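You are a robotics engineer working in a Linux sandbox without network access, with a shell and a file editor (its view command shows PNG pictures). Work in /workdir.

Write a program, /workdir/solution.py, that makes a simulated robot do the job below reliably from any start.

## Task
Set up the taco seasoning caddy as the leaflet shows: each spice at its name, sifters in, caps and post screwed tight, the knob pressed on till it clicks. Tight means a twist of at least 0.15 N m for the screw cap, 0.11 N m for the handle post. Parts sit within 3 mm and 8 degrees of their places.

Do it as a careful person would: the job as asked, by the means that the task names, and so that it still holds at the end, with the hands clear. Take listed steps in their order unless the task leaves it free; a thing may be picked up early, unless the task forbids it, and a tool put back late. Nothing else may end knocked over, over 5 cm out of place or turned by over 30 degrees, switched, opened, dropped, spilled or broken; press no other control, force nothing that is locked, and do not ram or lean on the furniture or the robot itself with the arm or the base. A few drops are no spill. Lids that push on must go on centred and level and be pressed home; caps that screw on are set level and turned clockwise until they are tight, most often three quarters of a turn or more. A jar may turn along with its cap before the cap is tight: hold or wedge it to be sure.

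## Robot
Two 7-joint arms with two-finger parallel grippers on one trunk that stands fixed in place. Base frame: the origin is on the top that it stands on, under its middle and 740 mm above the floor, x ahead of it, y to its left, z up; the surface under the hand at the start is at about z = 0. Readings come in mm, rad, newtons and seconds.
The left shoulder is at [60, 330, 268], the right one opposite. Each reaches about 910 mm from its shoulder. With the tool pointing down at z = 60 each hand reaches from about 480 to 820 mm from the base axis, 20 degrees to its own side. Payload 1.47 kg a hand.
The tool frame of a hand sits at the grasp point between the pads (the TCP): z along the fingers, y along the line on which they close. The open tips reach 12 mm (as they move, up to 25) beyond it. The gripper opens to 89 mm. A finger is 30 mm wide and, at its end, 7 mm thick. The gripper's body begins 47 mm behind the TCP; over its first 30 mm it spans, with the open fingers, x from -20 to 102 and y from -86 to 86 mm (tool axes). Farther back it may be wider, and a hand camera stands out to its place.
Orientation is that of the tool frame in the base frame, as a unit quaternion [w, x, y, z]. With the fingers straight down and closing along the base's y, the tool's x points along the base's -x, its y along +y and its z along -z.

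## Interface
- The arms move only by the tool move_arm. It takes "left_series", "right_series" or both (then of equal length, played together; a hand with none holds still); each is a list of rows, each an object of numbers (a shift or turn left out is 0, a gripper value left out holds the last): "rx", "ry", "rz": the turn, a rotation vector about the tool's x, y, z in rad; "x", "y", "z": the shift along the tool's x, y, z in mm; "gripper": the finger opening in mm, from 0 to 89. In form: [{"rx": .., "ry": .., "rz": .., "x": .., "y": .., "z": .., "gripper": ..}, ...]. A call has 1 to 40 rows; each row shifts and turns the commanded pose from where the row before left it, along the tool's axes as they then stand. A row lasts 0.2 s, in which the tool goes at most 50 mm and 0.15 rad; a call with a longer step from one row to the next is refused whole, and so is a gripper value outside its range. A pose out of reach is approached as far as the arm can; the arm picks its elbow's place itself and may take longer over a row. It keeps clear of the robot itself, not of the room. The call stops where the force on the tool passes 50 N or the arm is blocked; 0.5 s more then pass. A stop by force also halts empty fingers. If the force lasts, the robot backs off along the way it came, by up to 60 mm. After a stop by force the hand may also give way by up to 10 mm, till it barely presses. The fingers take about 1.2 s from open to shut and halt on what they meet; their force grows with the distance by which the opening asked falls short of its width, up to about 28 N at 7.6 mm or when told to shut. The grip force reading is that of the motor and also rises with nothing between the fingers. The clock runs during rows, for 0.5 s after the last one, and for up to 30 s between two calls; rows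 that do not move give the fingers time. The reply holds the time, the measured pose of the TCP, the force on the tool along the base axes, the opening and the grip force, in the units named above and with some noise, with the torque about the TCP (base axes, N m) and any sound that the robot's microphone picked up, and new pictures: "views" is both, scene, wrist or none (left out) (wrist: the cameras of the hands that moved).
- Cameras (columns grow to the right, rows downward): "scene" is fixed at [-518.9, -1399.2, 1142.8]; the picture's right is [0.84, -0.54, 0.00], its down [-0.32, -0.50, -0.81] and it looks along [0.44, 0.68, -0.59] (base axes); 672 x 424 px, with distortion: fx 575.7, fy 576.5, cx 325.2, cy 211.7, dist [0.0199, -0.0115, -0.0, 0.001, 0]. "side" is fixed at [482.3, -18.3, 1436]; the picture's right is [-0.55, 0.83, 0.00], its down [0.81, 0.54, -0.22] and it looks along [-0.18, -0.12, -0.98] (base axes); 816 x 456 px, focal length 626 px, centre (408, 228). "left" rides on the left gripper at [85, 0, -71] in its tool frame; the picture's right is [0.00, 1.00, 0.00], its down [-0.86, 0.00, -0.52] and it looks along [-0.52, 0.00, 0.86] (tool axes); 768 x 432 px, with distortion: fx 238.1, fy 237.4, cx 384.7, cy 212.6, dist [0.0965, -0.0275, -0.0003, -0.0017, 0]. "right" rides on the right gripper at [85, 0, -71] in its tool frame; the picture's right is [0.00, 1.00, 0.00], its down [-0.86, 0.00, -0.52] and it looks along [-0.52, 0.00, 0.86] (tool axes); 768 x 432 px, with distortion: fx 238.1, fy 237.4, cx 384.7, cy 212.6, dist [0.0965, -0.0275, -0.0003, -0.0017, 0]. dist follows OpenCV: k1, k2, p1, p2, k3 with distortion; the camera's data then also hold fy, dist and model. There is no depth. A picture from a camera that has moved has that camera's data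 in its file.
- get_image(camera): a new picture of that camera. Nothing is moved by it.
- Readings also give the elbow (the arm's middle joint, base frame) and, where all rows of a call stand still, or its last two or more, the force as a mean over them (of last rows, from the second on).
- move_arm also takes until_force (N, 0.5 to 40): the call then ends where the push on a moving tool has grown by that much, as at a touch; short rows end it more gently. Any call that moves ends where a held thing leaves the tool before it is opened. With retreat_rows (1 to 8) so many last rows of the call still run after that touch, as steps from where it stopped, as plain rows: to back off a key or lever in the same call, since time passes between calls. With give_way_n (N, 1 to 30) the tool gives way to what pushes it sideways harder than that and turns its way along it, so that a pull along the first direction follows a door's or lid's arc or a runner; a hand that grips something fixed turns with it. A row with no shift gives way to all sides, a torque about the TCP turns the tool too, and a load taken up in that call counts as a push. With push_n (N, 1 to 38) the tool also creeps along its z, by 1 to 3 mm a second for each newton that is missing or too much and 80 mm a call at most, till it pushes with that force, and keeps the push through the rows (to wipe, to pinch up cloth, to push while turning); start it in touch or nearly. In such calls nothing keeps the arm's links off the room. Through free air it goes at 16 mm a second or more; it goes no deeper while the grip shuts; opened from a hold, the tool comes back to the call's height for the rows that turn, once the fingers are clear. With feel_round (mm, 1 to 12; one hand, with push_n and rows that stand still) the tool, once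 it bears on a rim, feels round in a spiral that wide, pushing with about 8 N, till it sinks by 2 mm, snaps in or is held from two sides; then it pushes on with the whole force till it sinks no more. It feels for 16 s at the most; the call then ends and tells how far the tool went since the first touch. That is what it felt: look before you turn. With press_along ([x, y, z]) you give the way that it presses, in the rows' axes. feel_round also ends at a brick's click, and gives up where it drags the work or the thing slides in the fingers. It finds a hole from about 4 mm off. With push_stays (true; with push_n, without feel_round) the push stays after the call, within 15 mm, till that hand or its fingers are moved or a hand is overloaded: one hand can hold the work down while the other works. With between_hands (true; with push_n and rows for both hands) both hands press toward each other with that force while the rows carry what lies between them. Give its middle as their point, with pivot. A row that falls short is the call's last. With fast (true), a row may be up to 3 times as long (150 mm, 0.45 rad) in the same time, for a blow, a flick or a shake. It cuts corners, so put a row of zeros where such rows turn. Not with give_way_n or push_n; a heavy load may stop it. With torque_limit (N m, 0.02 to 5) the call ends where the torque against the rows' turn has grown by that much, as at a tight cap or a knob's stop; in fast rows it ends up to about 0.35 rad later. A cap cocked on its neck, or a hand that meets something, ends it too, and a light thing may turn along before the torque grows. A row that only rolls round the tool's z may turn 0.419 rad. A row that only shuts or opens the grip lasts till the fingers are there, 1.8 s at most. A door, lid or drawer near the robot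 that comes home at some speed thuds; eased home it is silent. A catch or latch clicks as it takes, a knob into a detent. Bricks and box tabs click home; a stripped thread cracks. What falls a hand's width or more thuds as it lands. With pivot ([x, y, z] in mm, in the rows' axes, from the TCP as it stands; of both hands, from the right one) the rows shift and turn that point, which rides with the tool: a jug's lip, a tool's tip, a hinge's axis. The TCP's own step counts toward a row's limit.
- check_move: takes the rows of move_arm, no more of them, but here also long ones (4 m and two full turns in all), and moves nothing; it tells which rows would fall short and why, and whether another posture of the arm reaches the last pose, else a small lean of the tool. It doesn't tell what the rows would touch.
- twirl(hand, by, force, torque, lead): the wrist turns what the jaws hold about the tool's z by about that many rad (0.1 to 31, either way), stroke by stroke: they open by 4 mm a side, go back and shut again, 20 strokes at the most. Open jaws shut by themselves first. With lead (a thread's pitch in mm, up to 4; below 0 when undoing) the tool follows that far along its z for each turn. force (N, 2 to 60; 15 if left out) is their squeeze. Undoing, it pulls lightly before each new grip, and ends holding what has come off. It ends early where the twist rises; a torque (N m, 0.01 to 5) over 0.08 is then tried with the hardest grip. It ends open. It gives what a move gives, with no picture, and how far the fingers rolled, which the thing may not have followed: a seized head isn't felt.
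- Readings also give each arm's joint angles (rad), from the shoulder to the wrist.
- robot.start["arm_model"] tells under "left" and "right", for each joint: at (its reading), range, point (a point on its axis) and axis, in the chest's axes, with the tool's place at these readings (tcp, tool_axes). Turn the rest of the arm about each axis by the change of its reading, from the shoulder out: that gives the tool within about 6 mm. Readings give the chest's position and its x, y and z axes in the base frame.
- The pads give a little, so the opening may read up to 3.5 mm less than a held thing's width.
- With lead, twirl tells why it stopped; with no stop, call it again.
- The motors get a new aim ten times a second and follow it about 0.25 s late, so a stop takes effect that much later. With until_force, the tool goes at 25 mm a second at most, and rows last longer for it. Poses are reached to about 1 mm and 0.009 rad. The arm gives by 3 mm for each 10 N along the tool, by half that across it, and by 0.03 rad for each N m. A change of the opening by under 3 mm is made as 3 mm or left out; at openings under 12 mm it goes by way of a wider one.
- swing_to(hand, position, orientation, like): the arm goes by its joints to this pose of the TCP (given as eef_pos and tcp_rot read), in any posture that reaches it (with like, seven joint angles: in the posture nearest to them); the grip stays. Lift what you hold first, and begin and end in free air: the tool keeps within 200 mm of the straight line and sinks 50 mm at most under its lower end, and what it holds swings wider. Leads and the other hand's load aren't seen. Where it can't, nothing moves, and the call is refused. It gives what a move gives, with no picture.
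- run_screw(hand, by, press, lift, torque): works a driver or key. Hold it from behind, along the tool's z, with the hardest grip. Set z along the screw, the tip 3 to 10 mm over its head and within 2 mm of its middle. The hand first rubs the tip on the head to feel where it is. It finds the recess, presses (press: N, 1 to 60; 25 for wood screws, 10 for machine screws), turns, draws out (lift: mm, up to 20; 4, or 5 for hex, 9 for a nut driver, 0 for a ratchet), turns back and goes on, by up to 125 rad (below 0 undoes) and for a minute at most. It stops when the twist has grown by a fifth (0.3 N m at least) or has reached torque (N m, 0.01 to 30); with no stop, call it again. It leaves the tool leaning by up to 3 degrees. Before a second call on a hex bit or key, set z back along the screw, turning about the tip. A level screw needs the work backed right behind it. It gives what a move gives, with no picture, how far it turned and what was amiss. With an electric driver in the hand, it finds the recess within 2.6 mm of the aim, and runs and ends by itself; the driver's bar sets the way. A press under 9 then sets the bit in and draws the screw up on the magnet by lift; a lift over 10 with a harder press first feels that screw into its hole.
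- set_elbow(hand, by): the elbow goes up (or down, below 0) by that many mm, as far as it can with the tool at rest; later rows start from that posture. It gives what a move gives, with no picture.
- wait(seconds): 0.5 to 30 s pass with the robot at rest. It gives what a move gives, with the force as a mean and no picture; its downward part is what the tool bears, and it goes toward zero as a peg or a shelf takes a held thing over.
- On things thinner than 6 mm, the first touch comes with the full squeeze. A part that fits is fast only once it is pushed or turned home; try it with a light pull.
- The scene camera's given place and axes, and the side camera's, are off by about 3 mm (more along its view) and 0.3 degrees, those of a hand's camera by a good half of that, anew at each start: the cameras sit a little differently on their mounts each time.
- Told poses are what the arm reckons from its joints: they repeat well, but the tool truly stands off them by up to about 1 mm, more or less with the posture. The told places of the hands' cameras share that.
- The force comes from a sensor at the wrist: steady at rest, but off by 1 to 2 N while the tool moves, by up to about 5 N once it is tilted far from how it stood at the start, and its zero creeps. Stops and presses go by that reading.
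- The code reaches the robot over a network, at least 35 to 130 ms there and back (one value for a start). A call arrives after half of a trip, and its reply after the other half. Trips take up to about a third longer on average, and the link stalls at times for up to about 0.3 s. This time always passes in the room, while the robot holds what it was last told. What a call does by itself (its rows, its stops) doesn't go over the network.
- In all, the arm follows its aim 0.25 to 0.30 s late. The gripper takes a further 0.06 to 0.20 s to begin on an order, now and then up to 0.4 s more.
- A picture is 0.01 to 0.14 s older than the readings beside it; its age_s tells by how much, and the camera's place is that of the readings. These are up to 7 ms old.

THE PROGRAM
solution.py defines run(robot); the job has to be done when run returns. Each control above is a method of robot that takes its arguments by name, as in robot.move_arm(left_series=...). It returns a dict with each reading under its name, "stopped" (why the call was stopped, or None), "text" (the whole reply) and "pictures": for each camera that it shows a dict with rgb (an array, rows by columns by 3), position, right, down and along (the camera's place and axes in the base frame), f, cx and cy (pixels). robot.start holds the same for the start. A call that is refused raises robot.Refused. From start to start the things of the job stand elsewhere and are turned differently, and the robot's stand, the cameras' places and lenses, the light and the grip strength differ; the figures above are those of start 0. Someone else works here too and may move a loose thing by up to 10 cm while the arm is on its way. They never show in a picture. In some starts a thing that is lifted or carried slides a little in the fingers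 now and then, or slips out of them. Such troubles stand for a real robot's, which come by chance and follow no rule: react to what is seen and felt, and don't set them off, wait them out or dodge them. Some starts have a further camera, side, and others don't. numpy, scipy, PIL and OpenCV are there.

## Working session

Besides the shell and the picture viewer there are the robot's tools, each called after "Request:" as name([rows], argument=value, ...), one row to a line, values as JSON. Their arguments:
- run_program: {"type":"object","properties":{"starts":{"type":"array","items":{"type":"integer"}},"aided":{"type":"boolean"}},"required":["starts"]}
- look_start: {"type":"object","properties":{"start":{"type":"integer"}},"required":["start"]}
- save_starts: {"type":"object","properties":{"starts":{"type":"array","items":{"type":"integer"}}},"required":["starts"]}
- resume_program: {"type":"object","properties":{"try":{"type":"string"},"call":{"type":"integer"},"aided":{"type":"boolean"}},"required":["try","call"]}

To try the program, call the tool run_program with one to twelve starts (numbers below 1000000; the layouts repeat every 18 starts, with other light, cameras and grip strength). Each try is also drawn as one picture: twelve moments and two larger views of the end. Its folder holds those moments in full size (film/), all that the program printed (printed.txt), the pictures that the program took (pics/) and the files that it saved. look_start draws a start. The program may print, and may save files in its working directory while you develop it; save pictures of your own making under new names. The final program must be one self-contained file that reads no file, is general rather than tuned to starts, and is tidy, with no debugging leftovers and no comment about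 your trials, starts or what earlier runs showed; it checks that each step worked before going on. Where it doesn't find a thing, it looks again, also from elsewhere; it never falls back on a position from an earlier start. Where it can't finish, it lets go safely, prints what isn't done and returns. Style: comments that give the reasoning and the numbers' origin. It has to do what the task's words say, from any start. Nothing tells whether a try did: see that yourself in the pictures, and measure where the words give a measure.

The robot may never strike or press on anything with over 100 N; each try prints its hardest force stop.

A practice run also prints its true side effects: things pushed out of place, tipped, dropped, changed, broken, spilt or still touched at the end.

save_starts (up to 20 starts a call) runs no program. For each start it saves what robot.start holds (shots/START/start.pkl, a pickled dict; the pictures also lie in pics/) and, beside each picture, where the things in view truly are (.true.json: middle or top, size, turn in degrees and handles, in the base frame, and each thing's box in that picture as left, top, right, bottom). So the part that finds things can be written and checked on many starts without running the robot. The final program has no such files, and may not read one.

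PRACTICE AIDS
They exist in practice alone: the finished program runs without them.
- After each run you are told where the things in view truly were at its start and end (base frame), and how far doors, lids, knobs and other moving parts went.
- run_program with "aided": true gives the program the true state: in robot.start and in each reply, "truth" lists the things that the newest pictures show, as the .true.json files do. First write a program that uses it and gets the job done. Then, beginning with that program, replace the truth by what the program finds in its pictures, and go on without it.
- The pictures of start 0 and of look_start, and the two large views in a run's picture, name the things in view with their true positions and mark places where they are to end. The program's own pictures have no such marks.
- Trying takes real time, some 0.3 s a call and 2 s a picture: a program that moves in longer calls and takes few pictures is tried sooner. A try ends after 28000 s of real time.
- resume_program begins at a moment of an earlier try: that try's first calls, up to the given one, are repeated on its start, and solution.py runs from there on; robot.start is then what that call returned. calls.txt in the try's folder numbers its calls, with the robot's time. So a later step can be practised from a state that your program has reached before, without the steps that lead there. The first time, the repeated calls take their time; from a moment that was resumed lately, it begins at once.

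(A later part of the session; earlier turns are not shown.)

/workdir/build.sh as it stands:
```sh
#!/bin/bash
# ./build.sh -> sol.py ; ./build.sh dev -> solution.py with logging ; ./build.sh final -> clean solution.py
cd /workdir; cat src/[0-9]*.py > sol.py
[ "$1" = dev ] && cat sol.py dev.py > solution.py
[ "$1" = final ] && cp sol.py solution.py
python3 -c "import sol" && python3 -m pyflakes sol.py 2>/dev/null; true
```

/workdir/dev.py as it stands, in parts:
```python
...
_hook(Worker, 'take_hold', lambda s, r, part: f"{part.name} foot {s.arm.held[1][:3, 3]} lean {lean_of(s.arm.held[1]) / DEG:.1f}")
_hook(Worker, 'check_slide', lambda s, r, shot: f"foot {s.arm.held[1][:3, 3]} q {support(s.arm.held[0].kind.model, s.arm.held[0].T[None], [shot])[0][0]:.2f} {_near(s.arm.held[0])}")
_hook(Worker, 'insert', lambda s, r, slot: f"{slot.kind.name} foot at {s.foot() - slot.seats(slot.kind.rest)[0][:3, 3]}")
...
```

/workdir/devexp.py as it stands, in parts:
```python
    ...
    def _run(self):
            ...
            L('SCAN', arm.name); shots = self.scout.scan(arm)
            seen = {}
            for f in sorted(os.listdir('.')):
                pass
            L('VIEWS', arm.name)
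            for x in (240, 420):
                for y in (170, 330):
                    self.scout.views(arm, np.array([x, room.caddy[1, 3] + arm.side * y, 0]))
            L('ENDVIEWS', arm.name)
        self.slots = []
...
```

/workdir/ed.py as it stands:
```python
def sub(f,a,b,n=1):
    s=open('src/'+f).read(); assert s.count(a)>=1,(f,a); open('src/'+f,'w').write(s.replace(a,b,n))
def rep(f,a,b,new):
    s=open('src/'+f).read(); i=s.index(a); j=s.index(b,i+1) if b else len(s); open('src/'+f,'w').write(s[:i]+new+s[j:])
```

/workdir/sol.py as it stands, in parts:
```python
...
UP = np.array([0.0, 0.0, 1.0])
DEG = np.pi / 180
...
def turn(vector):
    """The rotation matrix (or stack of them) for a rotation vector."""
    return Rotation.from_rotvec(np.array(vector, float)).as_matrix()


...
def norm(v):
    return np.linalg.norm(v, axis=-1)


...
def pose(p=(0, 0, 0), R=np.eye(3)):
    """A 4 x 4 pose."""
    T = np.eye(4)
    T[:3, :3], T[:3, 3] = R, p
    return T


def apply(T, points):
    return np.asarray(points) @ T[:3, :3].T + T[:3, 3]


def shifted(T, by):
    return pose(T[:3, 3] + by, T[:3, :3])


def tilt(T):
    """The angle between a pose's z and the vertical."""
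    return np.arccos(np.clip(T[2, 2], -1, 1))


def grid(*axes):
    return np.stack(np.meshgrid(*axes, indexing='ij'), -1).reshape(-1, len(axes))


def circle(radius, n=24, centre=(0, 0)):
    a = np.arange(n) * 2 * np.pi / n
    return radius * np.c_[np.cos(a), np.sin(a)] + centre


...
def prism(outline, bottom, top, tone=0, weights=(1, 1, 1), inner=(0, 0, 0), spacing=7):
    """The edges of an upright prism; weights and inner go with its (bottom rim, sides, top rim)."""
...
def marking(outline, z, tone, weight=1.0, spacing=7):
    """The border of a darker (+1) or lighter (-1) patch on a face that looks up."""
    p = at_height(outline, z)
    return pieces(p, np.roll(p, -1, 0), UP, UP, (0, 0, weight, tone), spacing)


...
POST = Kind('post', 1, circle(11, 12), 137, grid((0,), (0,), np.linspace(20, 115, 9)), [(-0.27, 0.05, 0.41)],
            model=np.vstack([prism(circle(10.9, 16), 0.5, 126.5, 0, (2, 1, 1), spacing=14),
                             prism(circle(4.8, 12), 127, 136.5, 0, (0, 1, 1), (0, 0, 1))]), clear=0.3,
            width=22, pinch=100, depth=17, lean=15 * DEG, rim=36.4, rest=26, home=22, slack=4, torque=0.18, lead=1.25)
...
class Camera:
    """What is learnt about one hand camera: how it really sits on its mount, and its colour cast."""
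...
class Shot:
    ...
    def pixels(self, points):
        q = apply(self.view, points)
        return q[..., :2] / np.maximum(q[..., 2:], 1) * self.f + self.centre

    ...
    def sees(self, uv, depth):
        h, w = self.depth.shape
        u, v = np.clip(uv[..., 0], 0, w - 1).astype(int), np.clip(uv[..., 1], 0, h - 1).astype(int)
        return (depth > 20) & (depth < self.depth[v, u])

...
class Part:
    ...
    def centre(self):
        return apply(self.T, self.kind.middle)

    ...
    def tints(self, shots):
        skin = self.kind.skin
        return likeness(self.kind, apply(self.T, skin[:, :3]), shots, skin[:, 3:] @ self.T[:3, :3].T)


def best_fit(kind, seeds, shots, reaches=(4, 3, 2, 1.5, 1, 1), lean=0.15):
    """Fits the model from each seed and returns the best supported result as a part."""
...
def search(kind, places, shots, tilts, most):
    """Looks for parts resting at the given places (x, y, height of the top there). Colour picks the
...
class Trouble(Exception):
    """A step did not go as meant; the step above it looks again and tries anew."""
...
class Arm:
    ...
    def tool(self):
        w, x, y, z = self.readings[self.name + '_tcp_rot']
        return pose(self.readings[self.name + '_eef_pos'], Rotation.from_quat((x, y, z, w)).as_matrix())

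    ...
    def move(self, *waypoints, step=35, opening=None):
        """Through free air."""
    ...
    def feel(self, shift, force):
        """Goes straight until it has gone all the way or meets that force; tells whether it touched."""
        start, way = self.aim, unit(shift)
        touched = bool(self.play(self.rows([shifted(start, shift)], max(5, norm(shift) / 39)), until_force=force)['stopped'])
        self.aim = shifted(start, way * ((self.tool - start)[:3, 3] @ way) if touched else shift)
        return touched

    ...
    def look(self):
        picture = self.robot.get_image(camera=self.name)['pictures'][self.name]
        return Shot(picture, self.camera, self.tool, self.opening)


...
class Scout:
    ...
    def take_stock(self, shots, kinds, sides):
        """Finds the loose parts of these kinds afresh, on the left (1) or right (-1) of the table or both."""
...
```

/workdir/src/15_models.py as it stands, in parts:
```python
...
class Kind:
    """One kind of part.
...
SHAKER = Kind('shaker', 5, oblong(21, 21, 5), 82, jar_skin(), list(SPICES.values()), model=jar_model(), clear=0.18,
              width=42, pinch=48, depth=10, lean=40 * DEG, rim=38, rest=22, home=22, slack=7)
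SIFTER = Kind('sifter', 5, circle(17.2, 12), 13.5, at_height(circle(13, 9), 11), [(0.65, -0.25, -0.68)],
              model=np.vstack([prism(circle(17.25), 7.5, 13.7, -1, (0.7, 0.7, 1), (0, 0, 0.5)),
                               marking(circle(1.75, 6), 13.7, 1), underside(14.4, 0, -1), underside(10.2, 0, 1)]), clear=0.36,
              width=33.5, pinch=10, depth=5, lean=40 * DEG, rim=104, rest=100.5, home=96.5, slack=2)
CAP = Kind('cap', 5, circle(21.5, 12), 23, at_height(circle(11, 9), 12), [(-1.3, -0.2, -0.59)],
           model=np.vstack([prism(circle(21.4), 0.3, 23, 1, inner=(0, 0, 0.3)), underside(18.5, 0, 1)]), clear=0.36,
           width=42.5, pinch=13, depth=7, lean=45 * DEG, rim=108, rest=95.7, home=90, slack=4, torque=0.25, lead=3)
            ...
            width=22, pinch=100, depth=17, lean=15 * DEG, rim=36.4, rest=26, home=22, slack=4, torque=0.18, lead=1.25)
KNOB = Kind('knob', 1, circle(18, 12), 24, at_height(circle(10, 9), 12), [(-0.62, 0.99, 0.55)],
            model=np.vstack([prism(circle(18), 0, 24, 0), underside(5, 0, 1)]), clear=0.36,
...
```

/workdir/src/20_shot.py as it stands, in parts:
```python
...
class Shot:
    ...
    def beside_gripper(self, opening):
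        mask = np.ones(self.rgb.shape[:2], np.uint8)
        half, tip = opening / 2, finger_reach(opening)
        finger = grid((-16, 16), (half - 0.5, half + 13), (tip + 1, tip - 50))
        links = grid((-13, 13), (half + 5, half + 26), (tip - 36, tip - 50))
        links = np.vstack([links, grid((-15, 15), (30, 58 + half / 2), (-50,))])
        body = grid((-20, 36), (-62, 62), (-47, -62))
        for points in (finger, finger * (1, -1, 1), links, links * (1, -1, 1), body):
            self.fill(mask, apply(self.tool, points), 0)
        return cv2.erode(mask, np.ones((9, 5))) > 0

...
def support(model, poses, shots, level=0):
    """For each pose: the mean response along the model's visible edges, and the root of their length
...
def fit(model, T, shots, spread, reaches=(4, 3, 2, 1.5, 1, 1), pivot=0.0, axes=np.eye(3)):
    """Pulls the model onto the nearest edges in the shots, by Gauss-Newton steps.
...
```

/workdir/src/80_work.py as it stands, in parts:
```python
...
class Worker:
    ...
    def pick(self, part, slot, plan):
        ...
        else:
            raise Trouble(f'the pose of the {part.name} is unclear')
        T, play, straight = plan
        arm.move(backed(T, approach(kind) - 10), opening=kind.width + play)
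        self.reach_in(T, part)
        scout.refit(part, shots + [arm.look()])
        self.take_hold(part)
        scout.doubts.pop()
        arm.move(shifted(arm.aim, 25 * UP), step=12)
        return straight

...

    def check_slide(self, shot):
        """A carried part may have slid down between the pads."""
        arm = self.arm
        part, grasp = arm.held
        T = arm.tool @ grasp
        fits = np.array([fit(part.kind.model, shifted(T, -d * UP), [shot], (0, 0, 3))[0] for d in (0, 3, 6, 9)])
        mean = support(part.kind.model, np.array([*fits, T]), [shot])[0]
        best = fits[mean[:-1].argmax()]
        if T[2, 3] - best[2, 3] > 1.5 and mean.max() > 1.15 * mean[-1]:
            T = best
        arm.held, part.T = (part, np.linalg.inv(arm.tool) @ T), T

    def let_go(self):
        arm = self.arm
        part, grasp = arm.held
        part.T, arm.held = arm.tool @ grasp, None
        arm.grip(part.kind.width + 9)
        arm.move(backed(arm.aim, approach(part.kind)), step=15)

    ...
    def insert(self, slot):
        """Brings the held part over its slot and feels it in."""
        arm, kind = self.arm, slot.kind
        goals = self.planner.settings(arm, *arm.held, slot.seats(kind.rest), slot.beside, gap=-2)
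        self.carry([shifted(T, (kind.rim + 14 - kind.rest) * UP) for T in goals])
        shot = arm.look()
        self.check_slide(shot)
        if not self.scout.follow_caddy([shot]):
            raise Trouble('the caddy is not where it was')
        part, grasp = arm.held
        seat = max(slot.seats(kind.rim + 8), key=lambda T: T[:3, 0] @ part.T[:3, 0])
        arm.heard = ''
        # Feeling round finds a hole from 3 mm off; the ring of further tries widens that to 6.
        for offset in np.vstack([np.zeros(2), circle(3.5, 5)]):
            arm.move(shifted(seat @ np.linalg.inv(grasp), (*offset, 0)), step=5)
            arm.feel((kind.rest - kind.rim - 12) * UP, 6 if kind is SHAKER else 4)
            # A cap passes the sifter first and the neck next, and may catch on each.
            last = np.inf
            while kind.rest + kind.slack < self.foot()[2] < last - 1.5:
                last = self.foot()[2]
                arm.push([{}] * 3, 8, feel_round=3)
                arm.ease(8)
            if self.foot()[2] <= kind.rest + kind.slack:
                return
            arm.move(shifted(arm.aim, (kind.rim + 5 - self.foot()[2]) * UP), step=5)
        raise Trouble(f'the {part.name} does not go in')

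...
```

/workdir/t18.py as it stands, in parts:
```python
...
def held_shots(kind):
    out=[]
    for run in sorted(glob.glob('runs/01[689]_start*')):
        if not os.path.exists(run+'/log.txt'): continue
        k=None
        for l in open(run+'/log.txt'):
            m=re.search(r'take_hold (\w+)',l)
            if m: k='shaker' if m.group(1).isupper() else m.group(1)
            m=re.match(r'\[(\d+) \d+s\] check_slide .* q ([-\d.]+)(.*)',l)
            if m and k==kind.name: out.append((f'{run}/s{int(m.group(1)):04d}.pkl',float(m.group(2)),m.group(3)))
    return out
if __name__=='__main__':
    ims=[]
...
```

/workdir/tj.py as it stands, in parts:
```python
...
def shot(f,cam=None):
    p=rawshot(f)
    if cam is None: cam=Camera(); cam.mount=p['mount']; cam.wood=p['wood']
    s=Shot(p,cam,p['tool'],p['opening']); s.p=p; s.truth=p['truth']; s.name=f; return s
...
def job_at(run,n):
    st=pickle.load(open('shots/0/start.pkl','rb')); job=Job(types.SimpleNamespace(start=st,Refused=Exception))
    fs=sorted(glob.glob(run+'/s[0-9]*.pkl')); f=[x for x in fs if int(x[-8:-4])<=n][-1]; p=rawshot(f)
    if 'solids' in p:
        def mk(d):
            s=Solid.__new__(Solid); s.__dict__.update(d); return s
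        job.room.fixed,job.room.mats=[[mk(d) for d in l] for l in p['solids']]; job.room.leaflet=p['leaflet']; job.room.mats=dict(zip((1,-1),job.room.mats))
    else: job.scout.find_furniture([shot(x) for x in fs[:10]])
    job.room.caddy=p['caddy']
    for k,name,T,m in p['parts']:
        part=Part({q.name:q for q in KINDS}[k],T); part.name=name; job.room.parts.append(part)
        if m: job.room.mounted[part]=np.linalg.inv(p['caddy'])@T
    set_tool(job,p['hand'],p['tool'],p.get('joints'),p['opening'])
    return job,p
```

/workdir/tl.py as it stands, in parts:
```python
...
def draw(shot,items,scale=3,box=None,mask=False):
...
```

View /workdir/tmp/a.png

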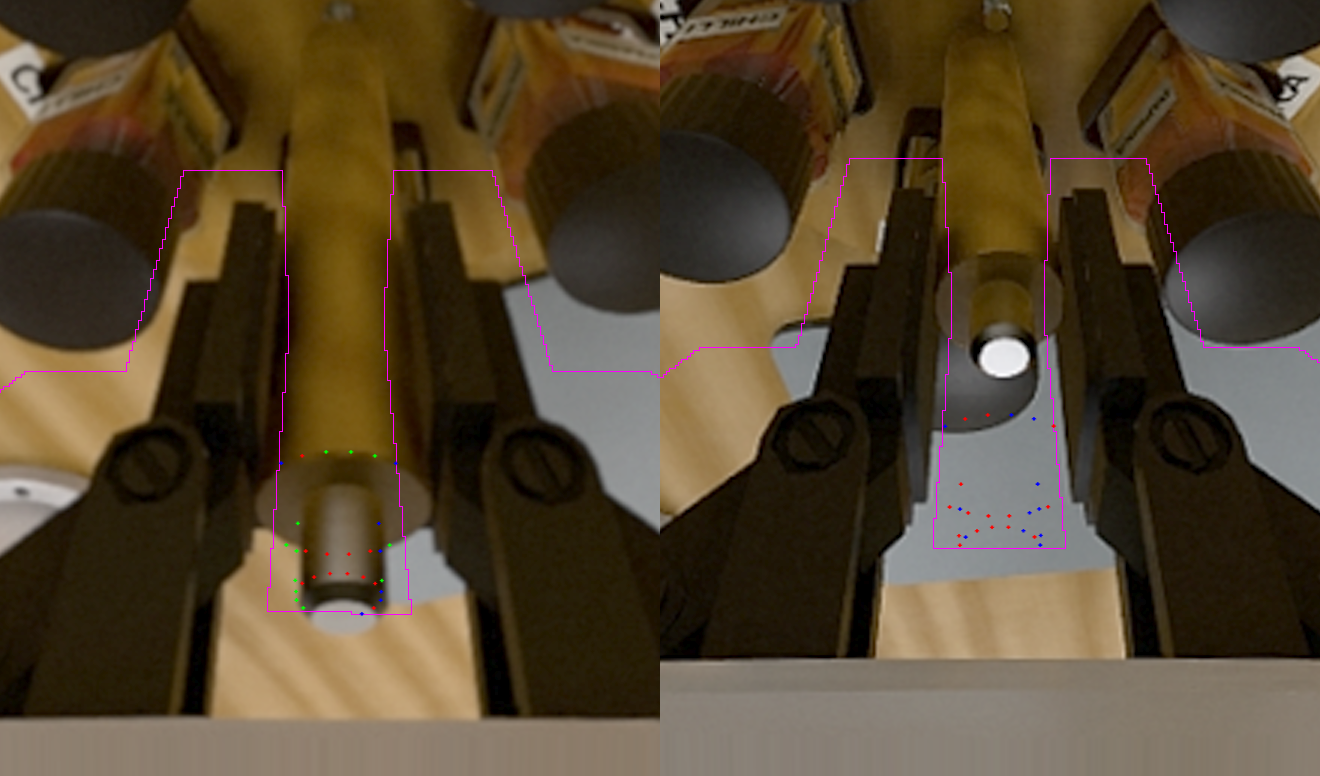

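```bash
cd /workdir; python3 - <<'E'
from ed import *
sub('20_shot.py',"grid((-20, 36), (-62, 62), (-47, -62))","grid((-20, 36), (-62, 62), (-53, -62))")
E
./build.sh; cat > t19.py <<'E'
from t18 import *
def mk(h,r):
    return np.vstack([marking(circle(10.9,24),126.5,0,1,3),prism(circle(r,16),127,h,0,(0,1,1),(0,0,1),3)])
ms=[mk(136.5,4.8),mk(138.5,4.8),np.vstack([marking(circle(10.9,24),126.5,0,1,3),marking(circle(4,16),138.5,-1,1,3)]),np.vstack([marking(circle(10.9,24),126.5,0,1,3),marking(circle(4,16),137,-1,1,3)])]
for f,q,e in held_shots(POST):
    s=shot(f); T=s.tool@s.p['held'][1]
    if 'start27' in f: T=shifted(T,4.9*UP)
    print(f[5:],e)
    for m in ms:
        fits=np.array([fit(m,shifted(T,-d*UP),[s],(1,0.5,3),axes=s.tool[:3,:3])[0] for d in range(0,45,3)])
        mean=support(m,fits,[s])[0]; i=mean.argmax()
        print('   ',(mean*100).round().astype(int),(s.tool[:3,:3].T@(apply(fits[i],100*UP)-apply(T,100*UP))).round(1))
E
python3 t19.py
```

```text
016_start5/s0446.pkl  err [-0.2  0.1 -0.5] handle tilt 0 
    [34  7 -1  9 12 11  4  5  2  1 -2 -3 -2  0  6] [ 0.5  0.6 -0.9]
    [33  9 11  5  6  5  6  6  6  3  4  0  0  1  8] [-0.3  0.5 -0. ]
    [ 25 -10  -4   4   8  -3 -15  -4  -8  -6  -7 -12 -10  -7   1] [-0.   0.1 -0.3]
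    [  0  -6  -7   4   3 -10  -5  -5  -7  -7  -7 -14  -9  -7   3] [-0.1 -0.1  8.9]
016_start7/s0509.pkl  err [-0.2  1.8 -1.7] handle tilt 0 
    [33 29 11 11 11 19 14  5  5  1  4 -1  0 -1  6] [ 1.3 -0.2 -0.6]
    [33 32 12 13 12  6 19 19  5  5  4  1  1  3  6] [ 1.4 -0.2 -0.7]
    [36 36 -1  4  7  3 -4 -5 -6 -4 -5 -8 -8 -9  1] [-0.2 -0.1  0.8]
    [ 25   7   1   6  10 -10 -11  -4  -5  -5  -4  -7  -8  -6   3] [ 0.2  0.  -0.9]
018_start1009/s0462.pkl  err [-0.3 -1.5 -0.3] handle tilt 1 
    [36 30  6 11 11 19 16  5  5  2  1  5  7  4  4] [ 1.4  0.  -0.2]
    [29 31 11 10 11  6 15  5  9  6  3  6  7  4  6] [-0.6 -0.   1.6]
    [30 30  2  3  8  6 -1 -4 -4 -7 -8 -9 -4 -4 -1] [-0.  0.  1.]
    [  7   7   0   7   7  -5  -9  -5  -5  -7 -11  -9  -2  -2  -2] [ 0.3  0.  -0.6]
018_start3/s0580.pkl  err [-0.5 -0.3 -0.1] handle tilt 0 
    [36 26  7  9  9 11  5  1  0 -2 -3 -3  2  2  3] [ 1.2  0.2 -0.9]
    [29 32 12  8 10 13 12  2  2 -3  1  1  1  0  4] [-0.2  0.2  0.8]
    [ 27  27  -1   7   8  -2 -12  -6  -7  -6  -5  -5  -6  -9   1] [0.2 0.2 0.2]
    [ 14   0  -3   1   5 -17 -17  -5 -10  -6  -7 -10  -5  -6   1] [ 1.  -0.  -1.5]
018_start8/s0478.pkl  err [0.2 0.4 0.2] handle tilt 0 
    [37 14  3  7  7  9  7  5  4 -2 -5 -4 -3 -2  6] [ 0.2  0.4 -0.1]
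    [32 29  8  8  4  9  9  4  4 -1 -2 -3 -1  1  6] [ 0.1  0.4 -0. ]
    [ 32  32  -1  -2   1  -6  -7  -8  -8 -10  -9 -10 -10  -4   1] [-0.9  0.1  1. ]
    [ 18   8  -5  -1   0 -13 -14  -5 -10 -10 -10 -13 -10  -9   1] [ 0.9  0.  -1.2]
019_start18/s0585.pkl  err [ 0.7 -1.   0. ] handle tilt 0 
    [35 27 -3  3  3 10  9  4  3 -3 -4 -3  0  4  6] [ 0.6 -0.4 -0. ]
    [29 32 -2  2  1  1  5  5  5  0 -2 -3  0  6  8] [-0.8 -0.5  1.5]
    [ 23  23  -6   1   5  -1  -7  -7  -7  -8  -7  -8 -10  -2   0] [ 0.1 -0.2  0.4]
    [  4   5  -3   4   3 -11 -18  -5 -10  -7  -7 -14  -7  -2   0] [-0.7 -0.2  1.3]
019_start20/s0523.pkl  err [-0.8  0.1  0.2] handle tilt 0 
    [36 11  8  8 13 13 -2  7  1  2  4  0 -2 -2  4] [ 0.4  0.3 -0.9]
    [28 22 11  5  6  7  7  8  8  3  4  0  3  3  5] [ 0.4  0.3 -0.9]
    [ 29 -15  -1   2   1  -2  -6  -3  -3  -9  -8 -10  -9  -6  -2] [-0.7  0.2 -0. ]
    [ 16  -3  -2   0   1 -12  -3  -2  -9  -9  -7  -8  -9  -7  -3] [ 1.  -0.  -1.8]
019_start27/s0555.pkl  err [ 2.8  7.3 22.2] handle tilt 8 
    [ 3  8  8 -1  4  5  6 -1 10  8 22 25 24  7 16] [ 0.7  0.4 32.6]
    [ 4  5  7 -2  3  3  5  5 13 15 15 28 29  7 10] [-0.7  0.3 35. ]
    [-2  7  2 -1  5  8  3  7 -7  6  4 38 39 -6 -2] [-0.7  0.7 34.9]
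    [ 1  9  3 -1  4  6  9 10  8 11 35 35 34 -1  5] [ 1.   0.6 32.2]
```

```bash
cd /workdir; python3 - <<'E'
from ed import *
rep('80_work.py',"    def check_slide(self, shot):","    def let_go(self):",'''    def check_hold(self, shot):
        """A part may slide down between the pads, or drop onto the table and be caught again further up.
        A short slide is allowed for. After a long one the part may hang askew, and has to be taken anew."""
        arm = self.arm
        part, grasp = arm.held
        kind, T = part.kind, arm.tool @ grasp
        model = POST_TOP if kind is POST else kind.model
        slides = np.arange(0, kind.height - kind.pinch + kind.depth - 6, 3)
        fits = np.array([fit(model, shifted(T, -d * UP), [shot], (kind is POST, kind is POST, 3))[0] for d in slides])
        *means, unmoved = support(model, np.array([*fits, T]), [shot])[0]
        seen = max(means) > 0.22
        slide = (T - fits[np.argmax(means)])[2, 3] if seen and max(means) > 1.6 * unmoved else 0
        part.T = shifted(T, -slide * UP)
        arm.held = part, np.linalg.inv(arm.tool) @ part.T
        if slide > 10 or (kind is POST and not seen):
            raise Trouble(f'the {part.name} has slid in the fingers')

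''')
sub('80_work.py',"self.check_slide(shot)","self.check_hold(shot)")
sub('80_work.py',"""        arm.move(shifted(arm.aim, 25 * UP), step=12)
""","""        # The post is carried so high that it cannot come down on the table while it is still between the pads.
        arm.move(shifted(arm.aim, (45 if kind is POST else 25) * UP), step=12)
        self.check_hold(arm.look())
""")
sub('80_work.py',"""            arm.feel((kind.rest - kind.rim - 12) * UP, 6 if kind is SHAKER else 4)
""","""            if not arm.feel((kind.rest - kind.rim - 16) * UP, 6 if kind is SHAKER else 4):
                raise Trouble(f'the {part.name} meets nothing where its seat should be')
""")
sub('15_models.py',"KNOB = Kind(","""# In the hand, the post's sides run along the fingers and say nothing; its shoulder and pin do.
POST_TOP = np.vstack([marking(circle(10.9), 126.5, 0, 1, 3), prism(circle(4.8, 16), 127, 138.5, 0, (0, 1, 1), (0, 0, 1), 3)])
KNOB = Kind(""")
E
sed -i "s/_hook(Worker, 'check_slide'/_hook(Worker, 'check_hold'/" dev.py; sed -i 's/check_slide/check_(?:slide|hold)/' t18.py; ./build.sh
for r in 2003 2004 2008 2013; do echo $r $(grep -E "SCAN|VIEWS" runs/019_start$r/log.txt | tr '\n' ' '); done
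cat > t22.py <<'E'
from tj import *
def marks(run):
    m={}
    for l in open(run+'/log.txt'):
        x=re.match(r'\[(\d+) \d+s\] (SCAN|VIEWS|ENDVIEWS) (\w+)',l)
        if x: m[x.group(3),x.group(2)]=int(x.group(1))
    return m
def data(r,h,which='all'):
    run=f'runs/019_start{r}'; m=marks(run); a,b,c=m[h,'SCAN'],m[h,'VIEWS'],m[h,'ENDVIEWS']
    job,p=job_at(run,c); cam=Camera(); cam.mount=p['mount']; cam.wood=p['wood']
    shots=[shot(f,cam) for f in sorted(glob.glob(run+'/s[0-9]*.pkl')) if a<int(f[-8:-4])<=(b if which=='scan' else c)]
    truth={t['name']:t for s in shots for t in s.truth}
    return job,shots,truth
def report(job,truth,kinds):
    out=[]; used=set()
    for n,t in truth.items():
        k=[k for k in kinds if {'shaker':'shaker','sifter':'sifter','cap':'cap','post':'post','knob':'knob'}[k.name] in n]
        if not k or 'caddy' in n: continue
        k=k[0]; c=[p for p in job.room.parts if p.kind is k]
        p=min(c,key=lambda p:norm(p.centre-t['centre'])) if c else None
        d=norm(p.centre-t['centre']) if p else 999
        tl=tilt(p.T)/DEG if p else 0
        ok=d<6 and abs(tl-abs(t['tilt']))<15 and (k is not SHAKER or p.name.lower() in n)
        if d<15: used.add(p)
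        out.append(f"{n[:4]}/{t['tilt']}:"+(f"ok(r{p.rating:.0f}q{p.quality*100:.0f})" if ok else f"BAD[{np.round(t['centre']).astype(int).tolist()} d{d:.0f}"+(f" {p.name[:4]} tilt{tl:.0f} r{p.rating:.0f}q{p.quality*100:.0f}]" if d<15 else ']')))
    out+=[f"EXTRA[{p.name[:4]}{p.centre.round().astype(int).tolist()}/{tilt(p.T)/DEG:.0f} r{p.rating:.0f}q{p.quality*100:.0f}]" for p in job.room.parts if p.kind in kinds and p not in used]
    return ' '.join(out)
if __name__=='__main__':
  for r in sys.argv[2:]:
    for h,kinds,side in (('left',(SHAKER,POST),1),('right',(SIFTER,CAP,KNOB),-1)):
        job,shots,truth=data(r,h,sys.argv[1]); t=time.time()
        job.scout.take_stock(shots,kinds,[side]); print(r,h,len(shots),f'{time.time()-t:.0f}s',report(job,truth,kinds),flush=True)
E
(OMP_NUM_THREADS=1 python3 t22.py scan 2003 2004 2008 2013 > tmp/o1 2>&1 &  OMP_NUM_THREADS=1 python3 t22.py all 2003 2004 2008 2013 > tmp/o2 2>&1; wait); cat tmp/o1 tmp/o2
```

```text
2003 [111 196s] SCAN left [121 208s] VIEWS left [137 231s] ENDVIEWS left [275 436s] SCAN right [286 447s] VIEWS right [302 472s] ENDVIEWS right
2004 [111 196s] SCAN left [122 208s] VIEWS left [138 231s] ENDVIEWS left [280 451s] SCAN right [290 463s] VIEWS right [306 487s] ENDVIEWS right
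2008 [112 192s] SCAN left [122 202s] VIEWS left [138 224s] ENDVIEWS left [276 426s] SCAN right [286 436s] VIEWS right [302 460s] ENDVIEWS right
2013 [113 198s] SCAN left [123 208s] VIEWS left [139 230s] ENDVIEWS left [281 446s] SCAN right [292 457s] VIEWS right [308 482s] ENDVIEWS right
2003 left 5 18s chil/90:ok(r9q43) cumi/90:ok(r13q58) papr/95:ok(r6q37) garl/0:ok(r11q36) oreg/84:ok(r9q44) hand/98:BAD[[387, 62, 25] d12 post tilt84 r8q54]
2003 right 5 14s sift/0:ok(r11q61) scre/0:ok(r9q61) EXTRA[sift[404, -399, 14]/2 r12q72] EXTRA[sift[332, -499, 7]/1 r11q69] EXTRA[sift[411, -441, 15]/176 r9q57] EXTRA[sift[432, -326, 14]/3 r8q56] EXTRA[cap[373, -365, 19]/1 r11q65] EXTRA[cap[375, -283, 20]/2 r11q64] EXTRA[cap[208, -424, 17]/16 r10q66] EXTRA[cap[192, -295, 14]/178 r6q58] EXTRA[knob[203, -369, 17]/18 r9q66]
2004 left 5 18s chil/90:ok(r10q50) cumi/0:ok(r9q31) papr/98:ok(r11q49) garl/0:ok(r7q22) oreg/0:ok(r11q41) hand/90:ok(r10q62)
2004 right 5 12s sift/180:ok(r7q51) scre/180:ok(r6q61) EXTRA[sift[315, -312, 13]/2 r12q70] EXTRA[sift[279, -121, 7]/2 r12q68] EXTRA[sift[316, -159, 15]/179 r8q56] EXTRA[cap[316, -253, 19]/179 r8q60] EXTRA[cap[362, -234, 19]/180 r7q54] EXTRA[cap[384, -189, 19]/2 r7q40] EXTRA[knob[442, -245, 39]/50 r8q75]
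2008 left 5 31s chil/0:ok(r10q41) cumi/0:ok(r16q50) papr/90:ok(r13q52) garl/98:ok(r8q39) oreg/90:BAD[[429, 209, 21] d25] hand/90:ok(r9q59) EXTRA[OREG[434, 205, 45]/43 r6q26]
2008 right 5 16s EXTRA[sift[287, -270, 14]/1 r13q72] EXTRA[sift[432, -123, 15]/1 r11q69] EXTRA[sift[139, -117, 7]/1 r9q63] EXTRA[sift[396, -260, 15]/177 r8q58] EXTRA[sift[433, -289, 13]/165 r8q59] EXTRA[cap[382, -164, 18]/3 r12q67] EXTRA[cap[373, -292, 16]/15 r10q59] EXTRA[cap[427, -191, 21]/177 r6q65] EXTRA[cap[198, -193, 23]/92 r5q57] EXTRA[cap[470, -346, 14]/177 r4q58] EXTRA[knob[192, -72, 12]/4 r8q64]
2013 left 5 25s chil/90:ok(r10q50) cumi/83:BAD[[209, 562, 27] d120] papr/90:ok(r11q45) garl/90:BAD[[292, 640, 21] d33] oreg/0:ok(r9q29) hand/90:ok(r10q67) EXTRA[CUMI[330, 249, 71]/41 r5q21] EXTRA[GARL[315, 617, 19]/91 r5q26]
2013 right 5 16s sift/0:ok(r12q70) scre/180:ok(r5q57) EXTRA[sift[320, -123, 14]/1 r12q66] EXTRA[sift[234, -153, 14]/2 r10q66] EXTRA[sift[318, -301, 8]/179 r8q54] EXTRA[sift[338, -97, 15]/178 r7q50] EXTRA[cap[309, -189, 17]/164 r7q57] EXTRA[cap[244, 37, 30]/91 r7q57] EXTRA[cap[358, -64, 22]/168 r5q36] EXTRA[cap[391, -38, 29]/142 r4q45] EXTRA[knob[450, -210, 20]/88 r5q59]
2003 left 13 53s chil/90:ok(r21q50) cumi/90:ok(r23q54) papr/95:ok(r14q33) garl/0:ok(r16q34) oreg/84:ok(r15q39) hand/98:ok(r17q56)
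2003 right 13 44s sift/0:ok(r21q65) scre/0:ok(r17q59) EXTRA[sift[403, -399, 14]/1 r23q71] EXTRA[sift[332, -499, 7]/2 r21q67] EXTRA[sift[432, -326, 14]/1 r19q62] EXTRA[sift[410, -441, 15]/177 r14q50] EXTRA[cap[373, -365, 19]/1 r21q68] EXTRA[cap[375, -283, 19]/1 r20q65] EXTRA[cap[208, -424, 18]/16 r18q68] EXTRA[cap[192, -295, 14]/178 r11q61] EXTRA[knob[203, -369, 17]/17 r16q69]
2004 left 13 82s chil/90:ok(r18q48) cumi/0:ok(r21q36) papr/98:ok(r16q39) garl/0:ok(r12q22) oreg/0:ok(r26q47) hand/90:ok(r21q62)
2004 right 13 37s sift/180:ok(r12q48) scre/180:ok(r13q66) EXTRA[sift[279, -122, 7]/1 r23q69] EXTRA[sift[315, -313, 14]/1 r22q68] EXTRA[sift[316, -160, 15]/178 r14q49] EXTRA[cap[316, -254, 20]/178 r14q62] EXTRA[cap[361, -235, 20]/179 r13q55] EXTRA[cap[384, -189, 18]/2 r12q41] EXTRA[knob[442, -245, 39]/49 r17q77]
2008 left 13 46s chil/0:ok(r20q44) cumi/0:ok(r24q49) papr/90:ok(r19q47) garl/98:ok(r14q37) oreg/90:ok(r15q43) hand/90:ok(r17q58)
2008 right 13 43s EXTRA[sift[432, -123, 14]/0 r24q74] EXTRA[sift[287, -271, 14]/1 r21q69] EXTRA[sift[138, -117, 6]/1 r20q66] EXTRA[sift[396, -260, 15]/177 r13q51] EXTRA[sift[433, -289, 12]/165 r10q45] EXTRA[cap[382, -165, 18]/1 r24q70] EXTRA[cap[373, -293, 16]/13 r19q61] EXTRA[cap[427, -192, 20]/179 r14q65] EXTRA[cap[197, -193, 21]/93 r12q56] EXTRA[cap[471, -347, 13]/179 r9q62] EXTRA[knob[192, -72, 11]/1 r18q67]
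2013 left 13 40s chil/90:ok(r20q50) cumi/83:ok(r22q54) papr/90:ok(r16q39) garl/90:ok(r14q36) oreg/0:ok(r22q36) hand/90:ok(r19q66)
2013 right 13 47s sift/0:ok(r23q71) scre/180:ok(r12q59) EXTRA[sift[320, -124, 14]/1 r22q66] EXTRA[sift[234, -153, 13]/1 r20q67] EXTRA[sift[339, -98, 14]/178 r11q41] EXTRA[cap[244, 36, 29]/91 r14q68] EXTRA[cap[310, -190, 17]/165 r13q61] EXTRA[cap[356, -63, 19]/179 r11q44] EXTRA[cap[391, -39, 29]/142 r8q45] EXTRA[knob[450, -210, 19]/90 r11q62]
```

```bash
cd /workdir; python3 - <<'E'
s=open('t22.py').read()
s=s.replace("truth={t['name']:t for s in shots for t in s.truth}","truth={t['name']+str(np.round(t['centre'])):t for s in shots for t in s.truth}")
s=s.replace("for h,kinds,side in (('left',(SHAKER,POST),1),('right',(SIFTER,CAP,KNOB),-1)):","for h,kinds,side in (('left',(SHAKER,POST),1),('right',(SIFTER,CAP,KNOB),-1))[int(os.environ.get('A',0)):]:")
open('t22.py','w').write(s)
E
(A=1 OMP_NUM_THREADS=1 python3 t22.py all 2003 2004 > tmp/o1 2>&1 &  A=1 OMP_NUM_THREADS=1 python3 t22.py all 2008 2013 > tmp/o2 2>&1; wait); cat tmp/o1 tmp/o2; python3 - <<'E'
from t22 import *
job,shots,truth=data(2008,'right'); print(list(truth)[:12])
E
```

```text
2003 right 13 42s sift/0:ok(r21q67) sift/180:ok(r14q50) sift/0:ok(r23q71) sift/0:ok(r19q62) sift/0:ok(r21q65) scre/0:ok(r20q65) scre/0:ok(r21q68) scre/16:ok(r18q68) scre/180:ok(r11q61) scre/0:ok(r17q59) EXTRA[knob[203, -369, 17]/17 r16q69]
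2004 right 13 40s sift/95:BAD[[379, -158, 24] d63] sift/180:ok(r14q49) sift/0:ok(r22q68) sift/0:ok(r23q69) sift/180:ok(r12q48) scre/0:ok(r12q41) scre/180:BAD[[442, -244, 19] d80] scre/180:ok(r14q62) scre/180:ok(r13q55) scre/180:ok(r13q66) EXTRA[knob[442, -245, 39]/49 r17q77]
2008 right 13 45s EXTRA[sift[432, -123, 14]/0 r24q74] EXTRA[sift[287, -271, 14]/1 r21q69] EXTRA[sift[138, -117, 6]/1 r20q66] EXTRA[sift[396, -260, 15]/177 r13q51] EXTRA[sift[433, -289, 12]/165 r10q45] EXTRA[cap[382, -165, 18]/1 r24q70] EXTRA[cap[373, -293, 16]/13 r19q61] EXTRA[cap[427, -192, 20]/179 r14q65] EXTRA[cap[197, -193, 21]/93 r12q56] EXTRA[cap[471, -347, 13]/179 r9q62] EXTRA[knob[192, -72, 11]/1 r18q67]
2013 right 13 52s sift/180:BAD[[318, -303, 7] d172] sift/0:ok(r22q66) sift/180:ok(r11q41) sift/0:ok(r20q67) sift/0:ok(r23q71) scre/90:ok(r14q68) scre/180:ok(r11q44) scre/165:ok(r13q61) scre/141:ok(r8q45) scre/180:ok(r12q59) EXTRA[knob[450, -210, 19]/90 r11q62]
[]
```

```bash
cd /workdir; cat > t23.py <<'E'
from t22 import *
rows=[]
for r,c,kind,R in ((2013,(318,-303,7),SIFTER,turn((np.pi,0,0))),(2004,(379,-158,24),SIFTER,None),(2004,(442,-244,19),CAP,turn((np.pi,0,0)))):
    job,shots,truth=data(r,'right'); c=np.array(c,float)
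    if R is not None:
        p=best_fit(kind,[pose(c-R@kind.middle,R)],shots); print(r,p.centre,tilt(p.T)/DEG,p.quality,p.rating,p.tints(shots),[round(float(support(kind.model,p.T[None],[s])[0][0]),2) for s in shots])
        items=[(kind.model,p.T)]
    else:
        f=search(kind,np.array([(x,y,7) for x in np.arange(360,400,5) for y in np.arange(-175,-140,5)],float),shots,(90,67),3)
        for p in f: print(r,p.centre,tilt(p.T)/DEG,p.quality,p.rating,p.tints(shots))
        items=[(kind.model,f[0].T)] if f else []
    ss=sorted([s for s in shots if s.sees(s.pixels(c),100)],key=lambda s:norm(s.eye-c))[:6]
    rows.append(np.hstack([cv2.resize(draw(s,items,5,(c,45)),(260,260)) for s in ss]+[np.zeros((260,260,3),np.uint8)]*(6-len(ss))))
cv2.imwrite('tmp/a.png',np.vstack(rows))
E
python3 t23.py
```

```text
2013 [ 318.27860497 -302.1186334     7.58316976] 179.81176701965714 0.3260283515988114 11.957747496189697 [0.68072645] [0.0, 0.45, 0.54, 0.42, 0.0, 0.23, 0.03, 0.29, 0.17, 0.19, 0.0, 0.27, 0.15]
2004 [ 375.70550337 -154.35948974   26.15835529] 76.03878253568166 0.20842320110576687 5.716802864930638 [0.66433562]
2004 [ 365.3228197  -144.3673129    24.82033239] 63.68163813678901 0.07752504893238824 1.5183643148362844 [0.36762715]
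2004 [ 385.24265669 -145.24003728   27.70197378] 63.7369018072847 0.07706468674088658 1.5413020587037354 [0.34186824]
2004 [ 440.98175635 -244.02060622   20.94863187] 176.4873206499218 0.22440083108719608 0.8118363982224361 [0.0062302] [0.0, 0.21, 0.14, 0.0, 0.0, 0.0, 0.3, 0.21, 0.13, 0.17, 0.32, 0.31, 0.13]
```

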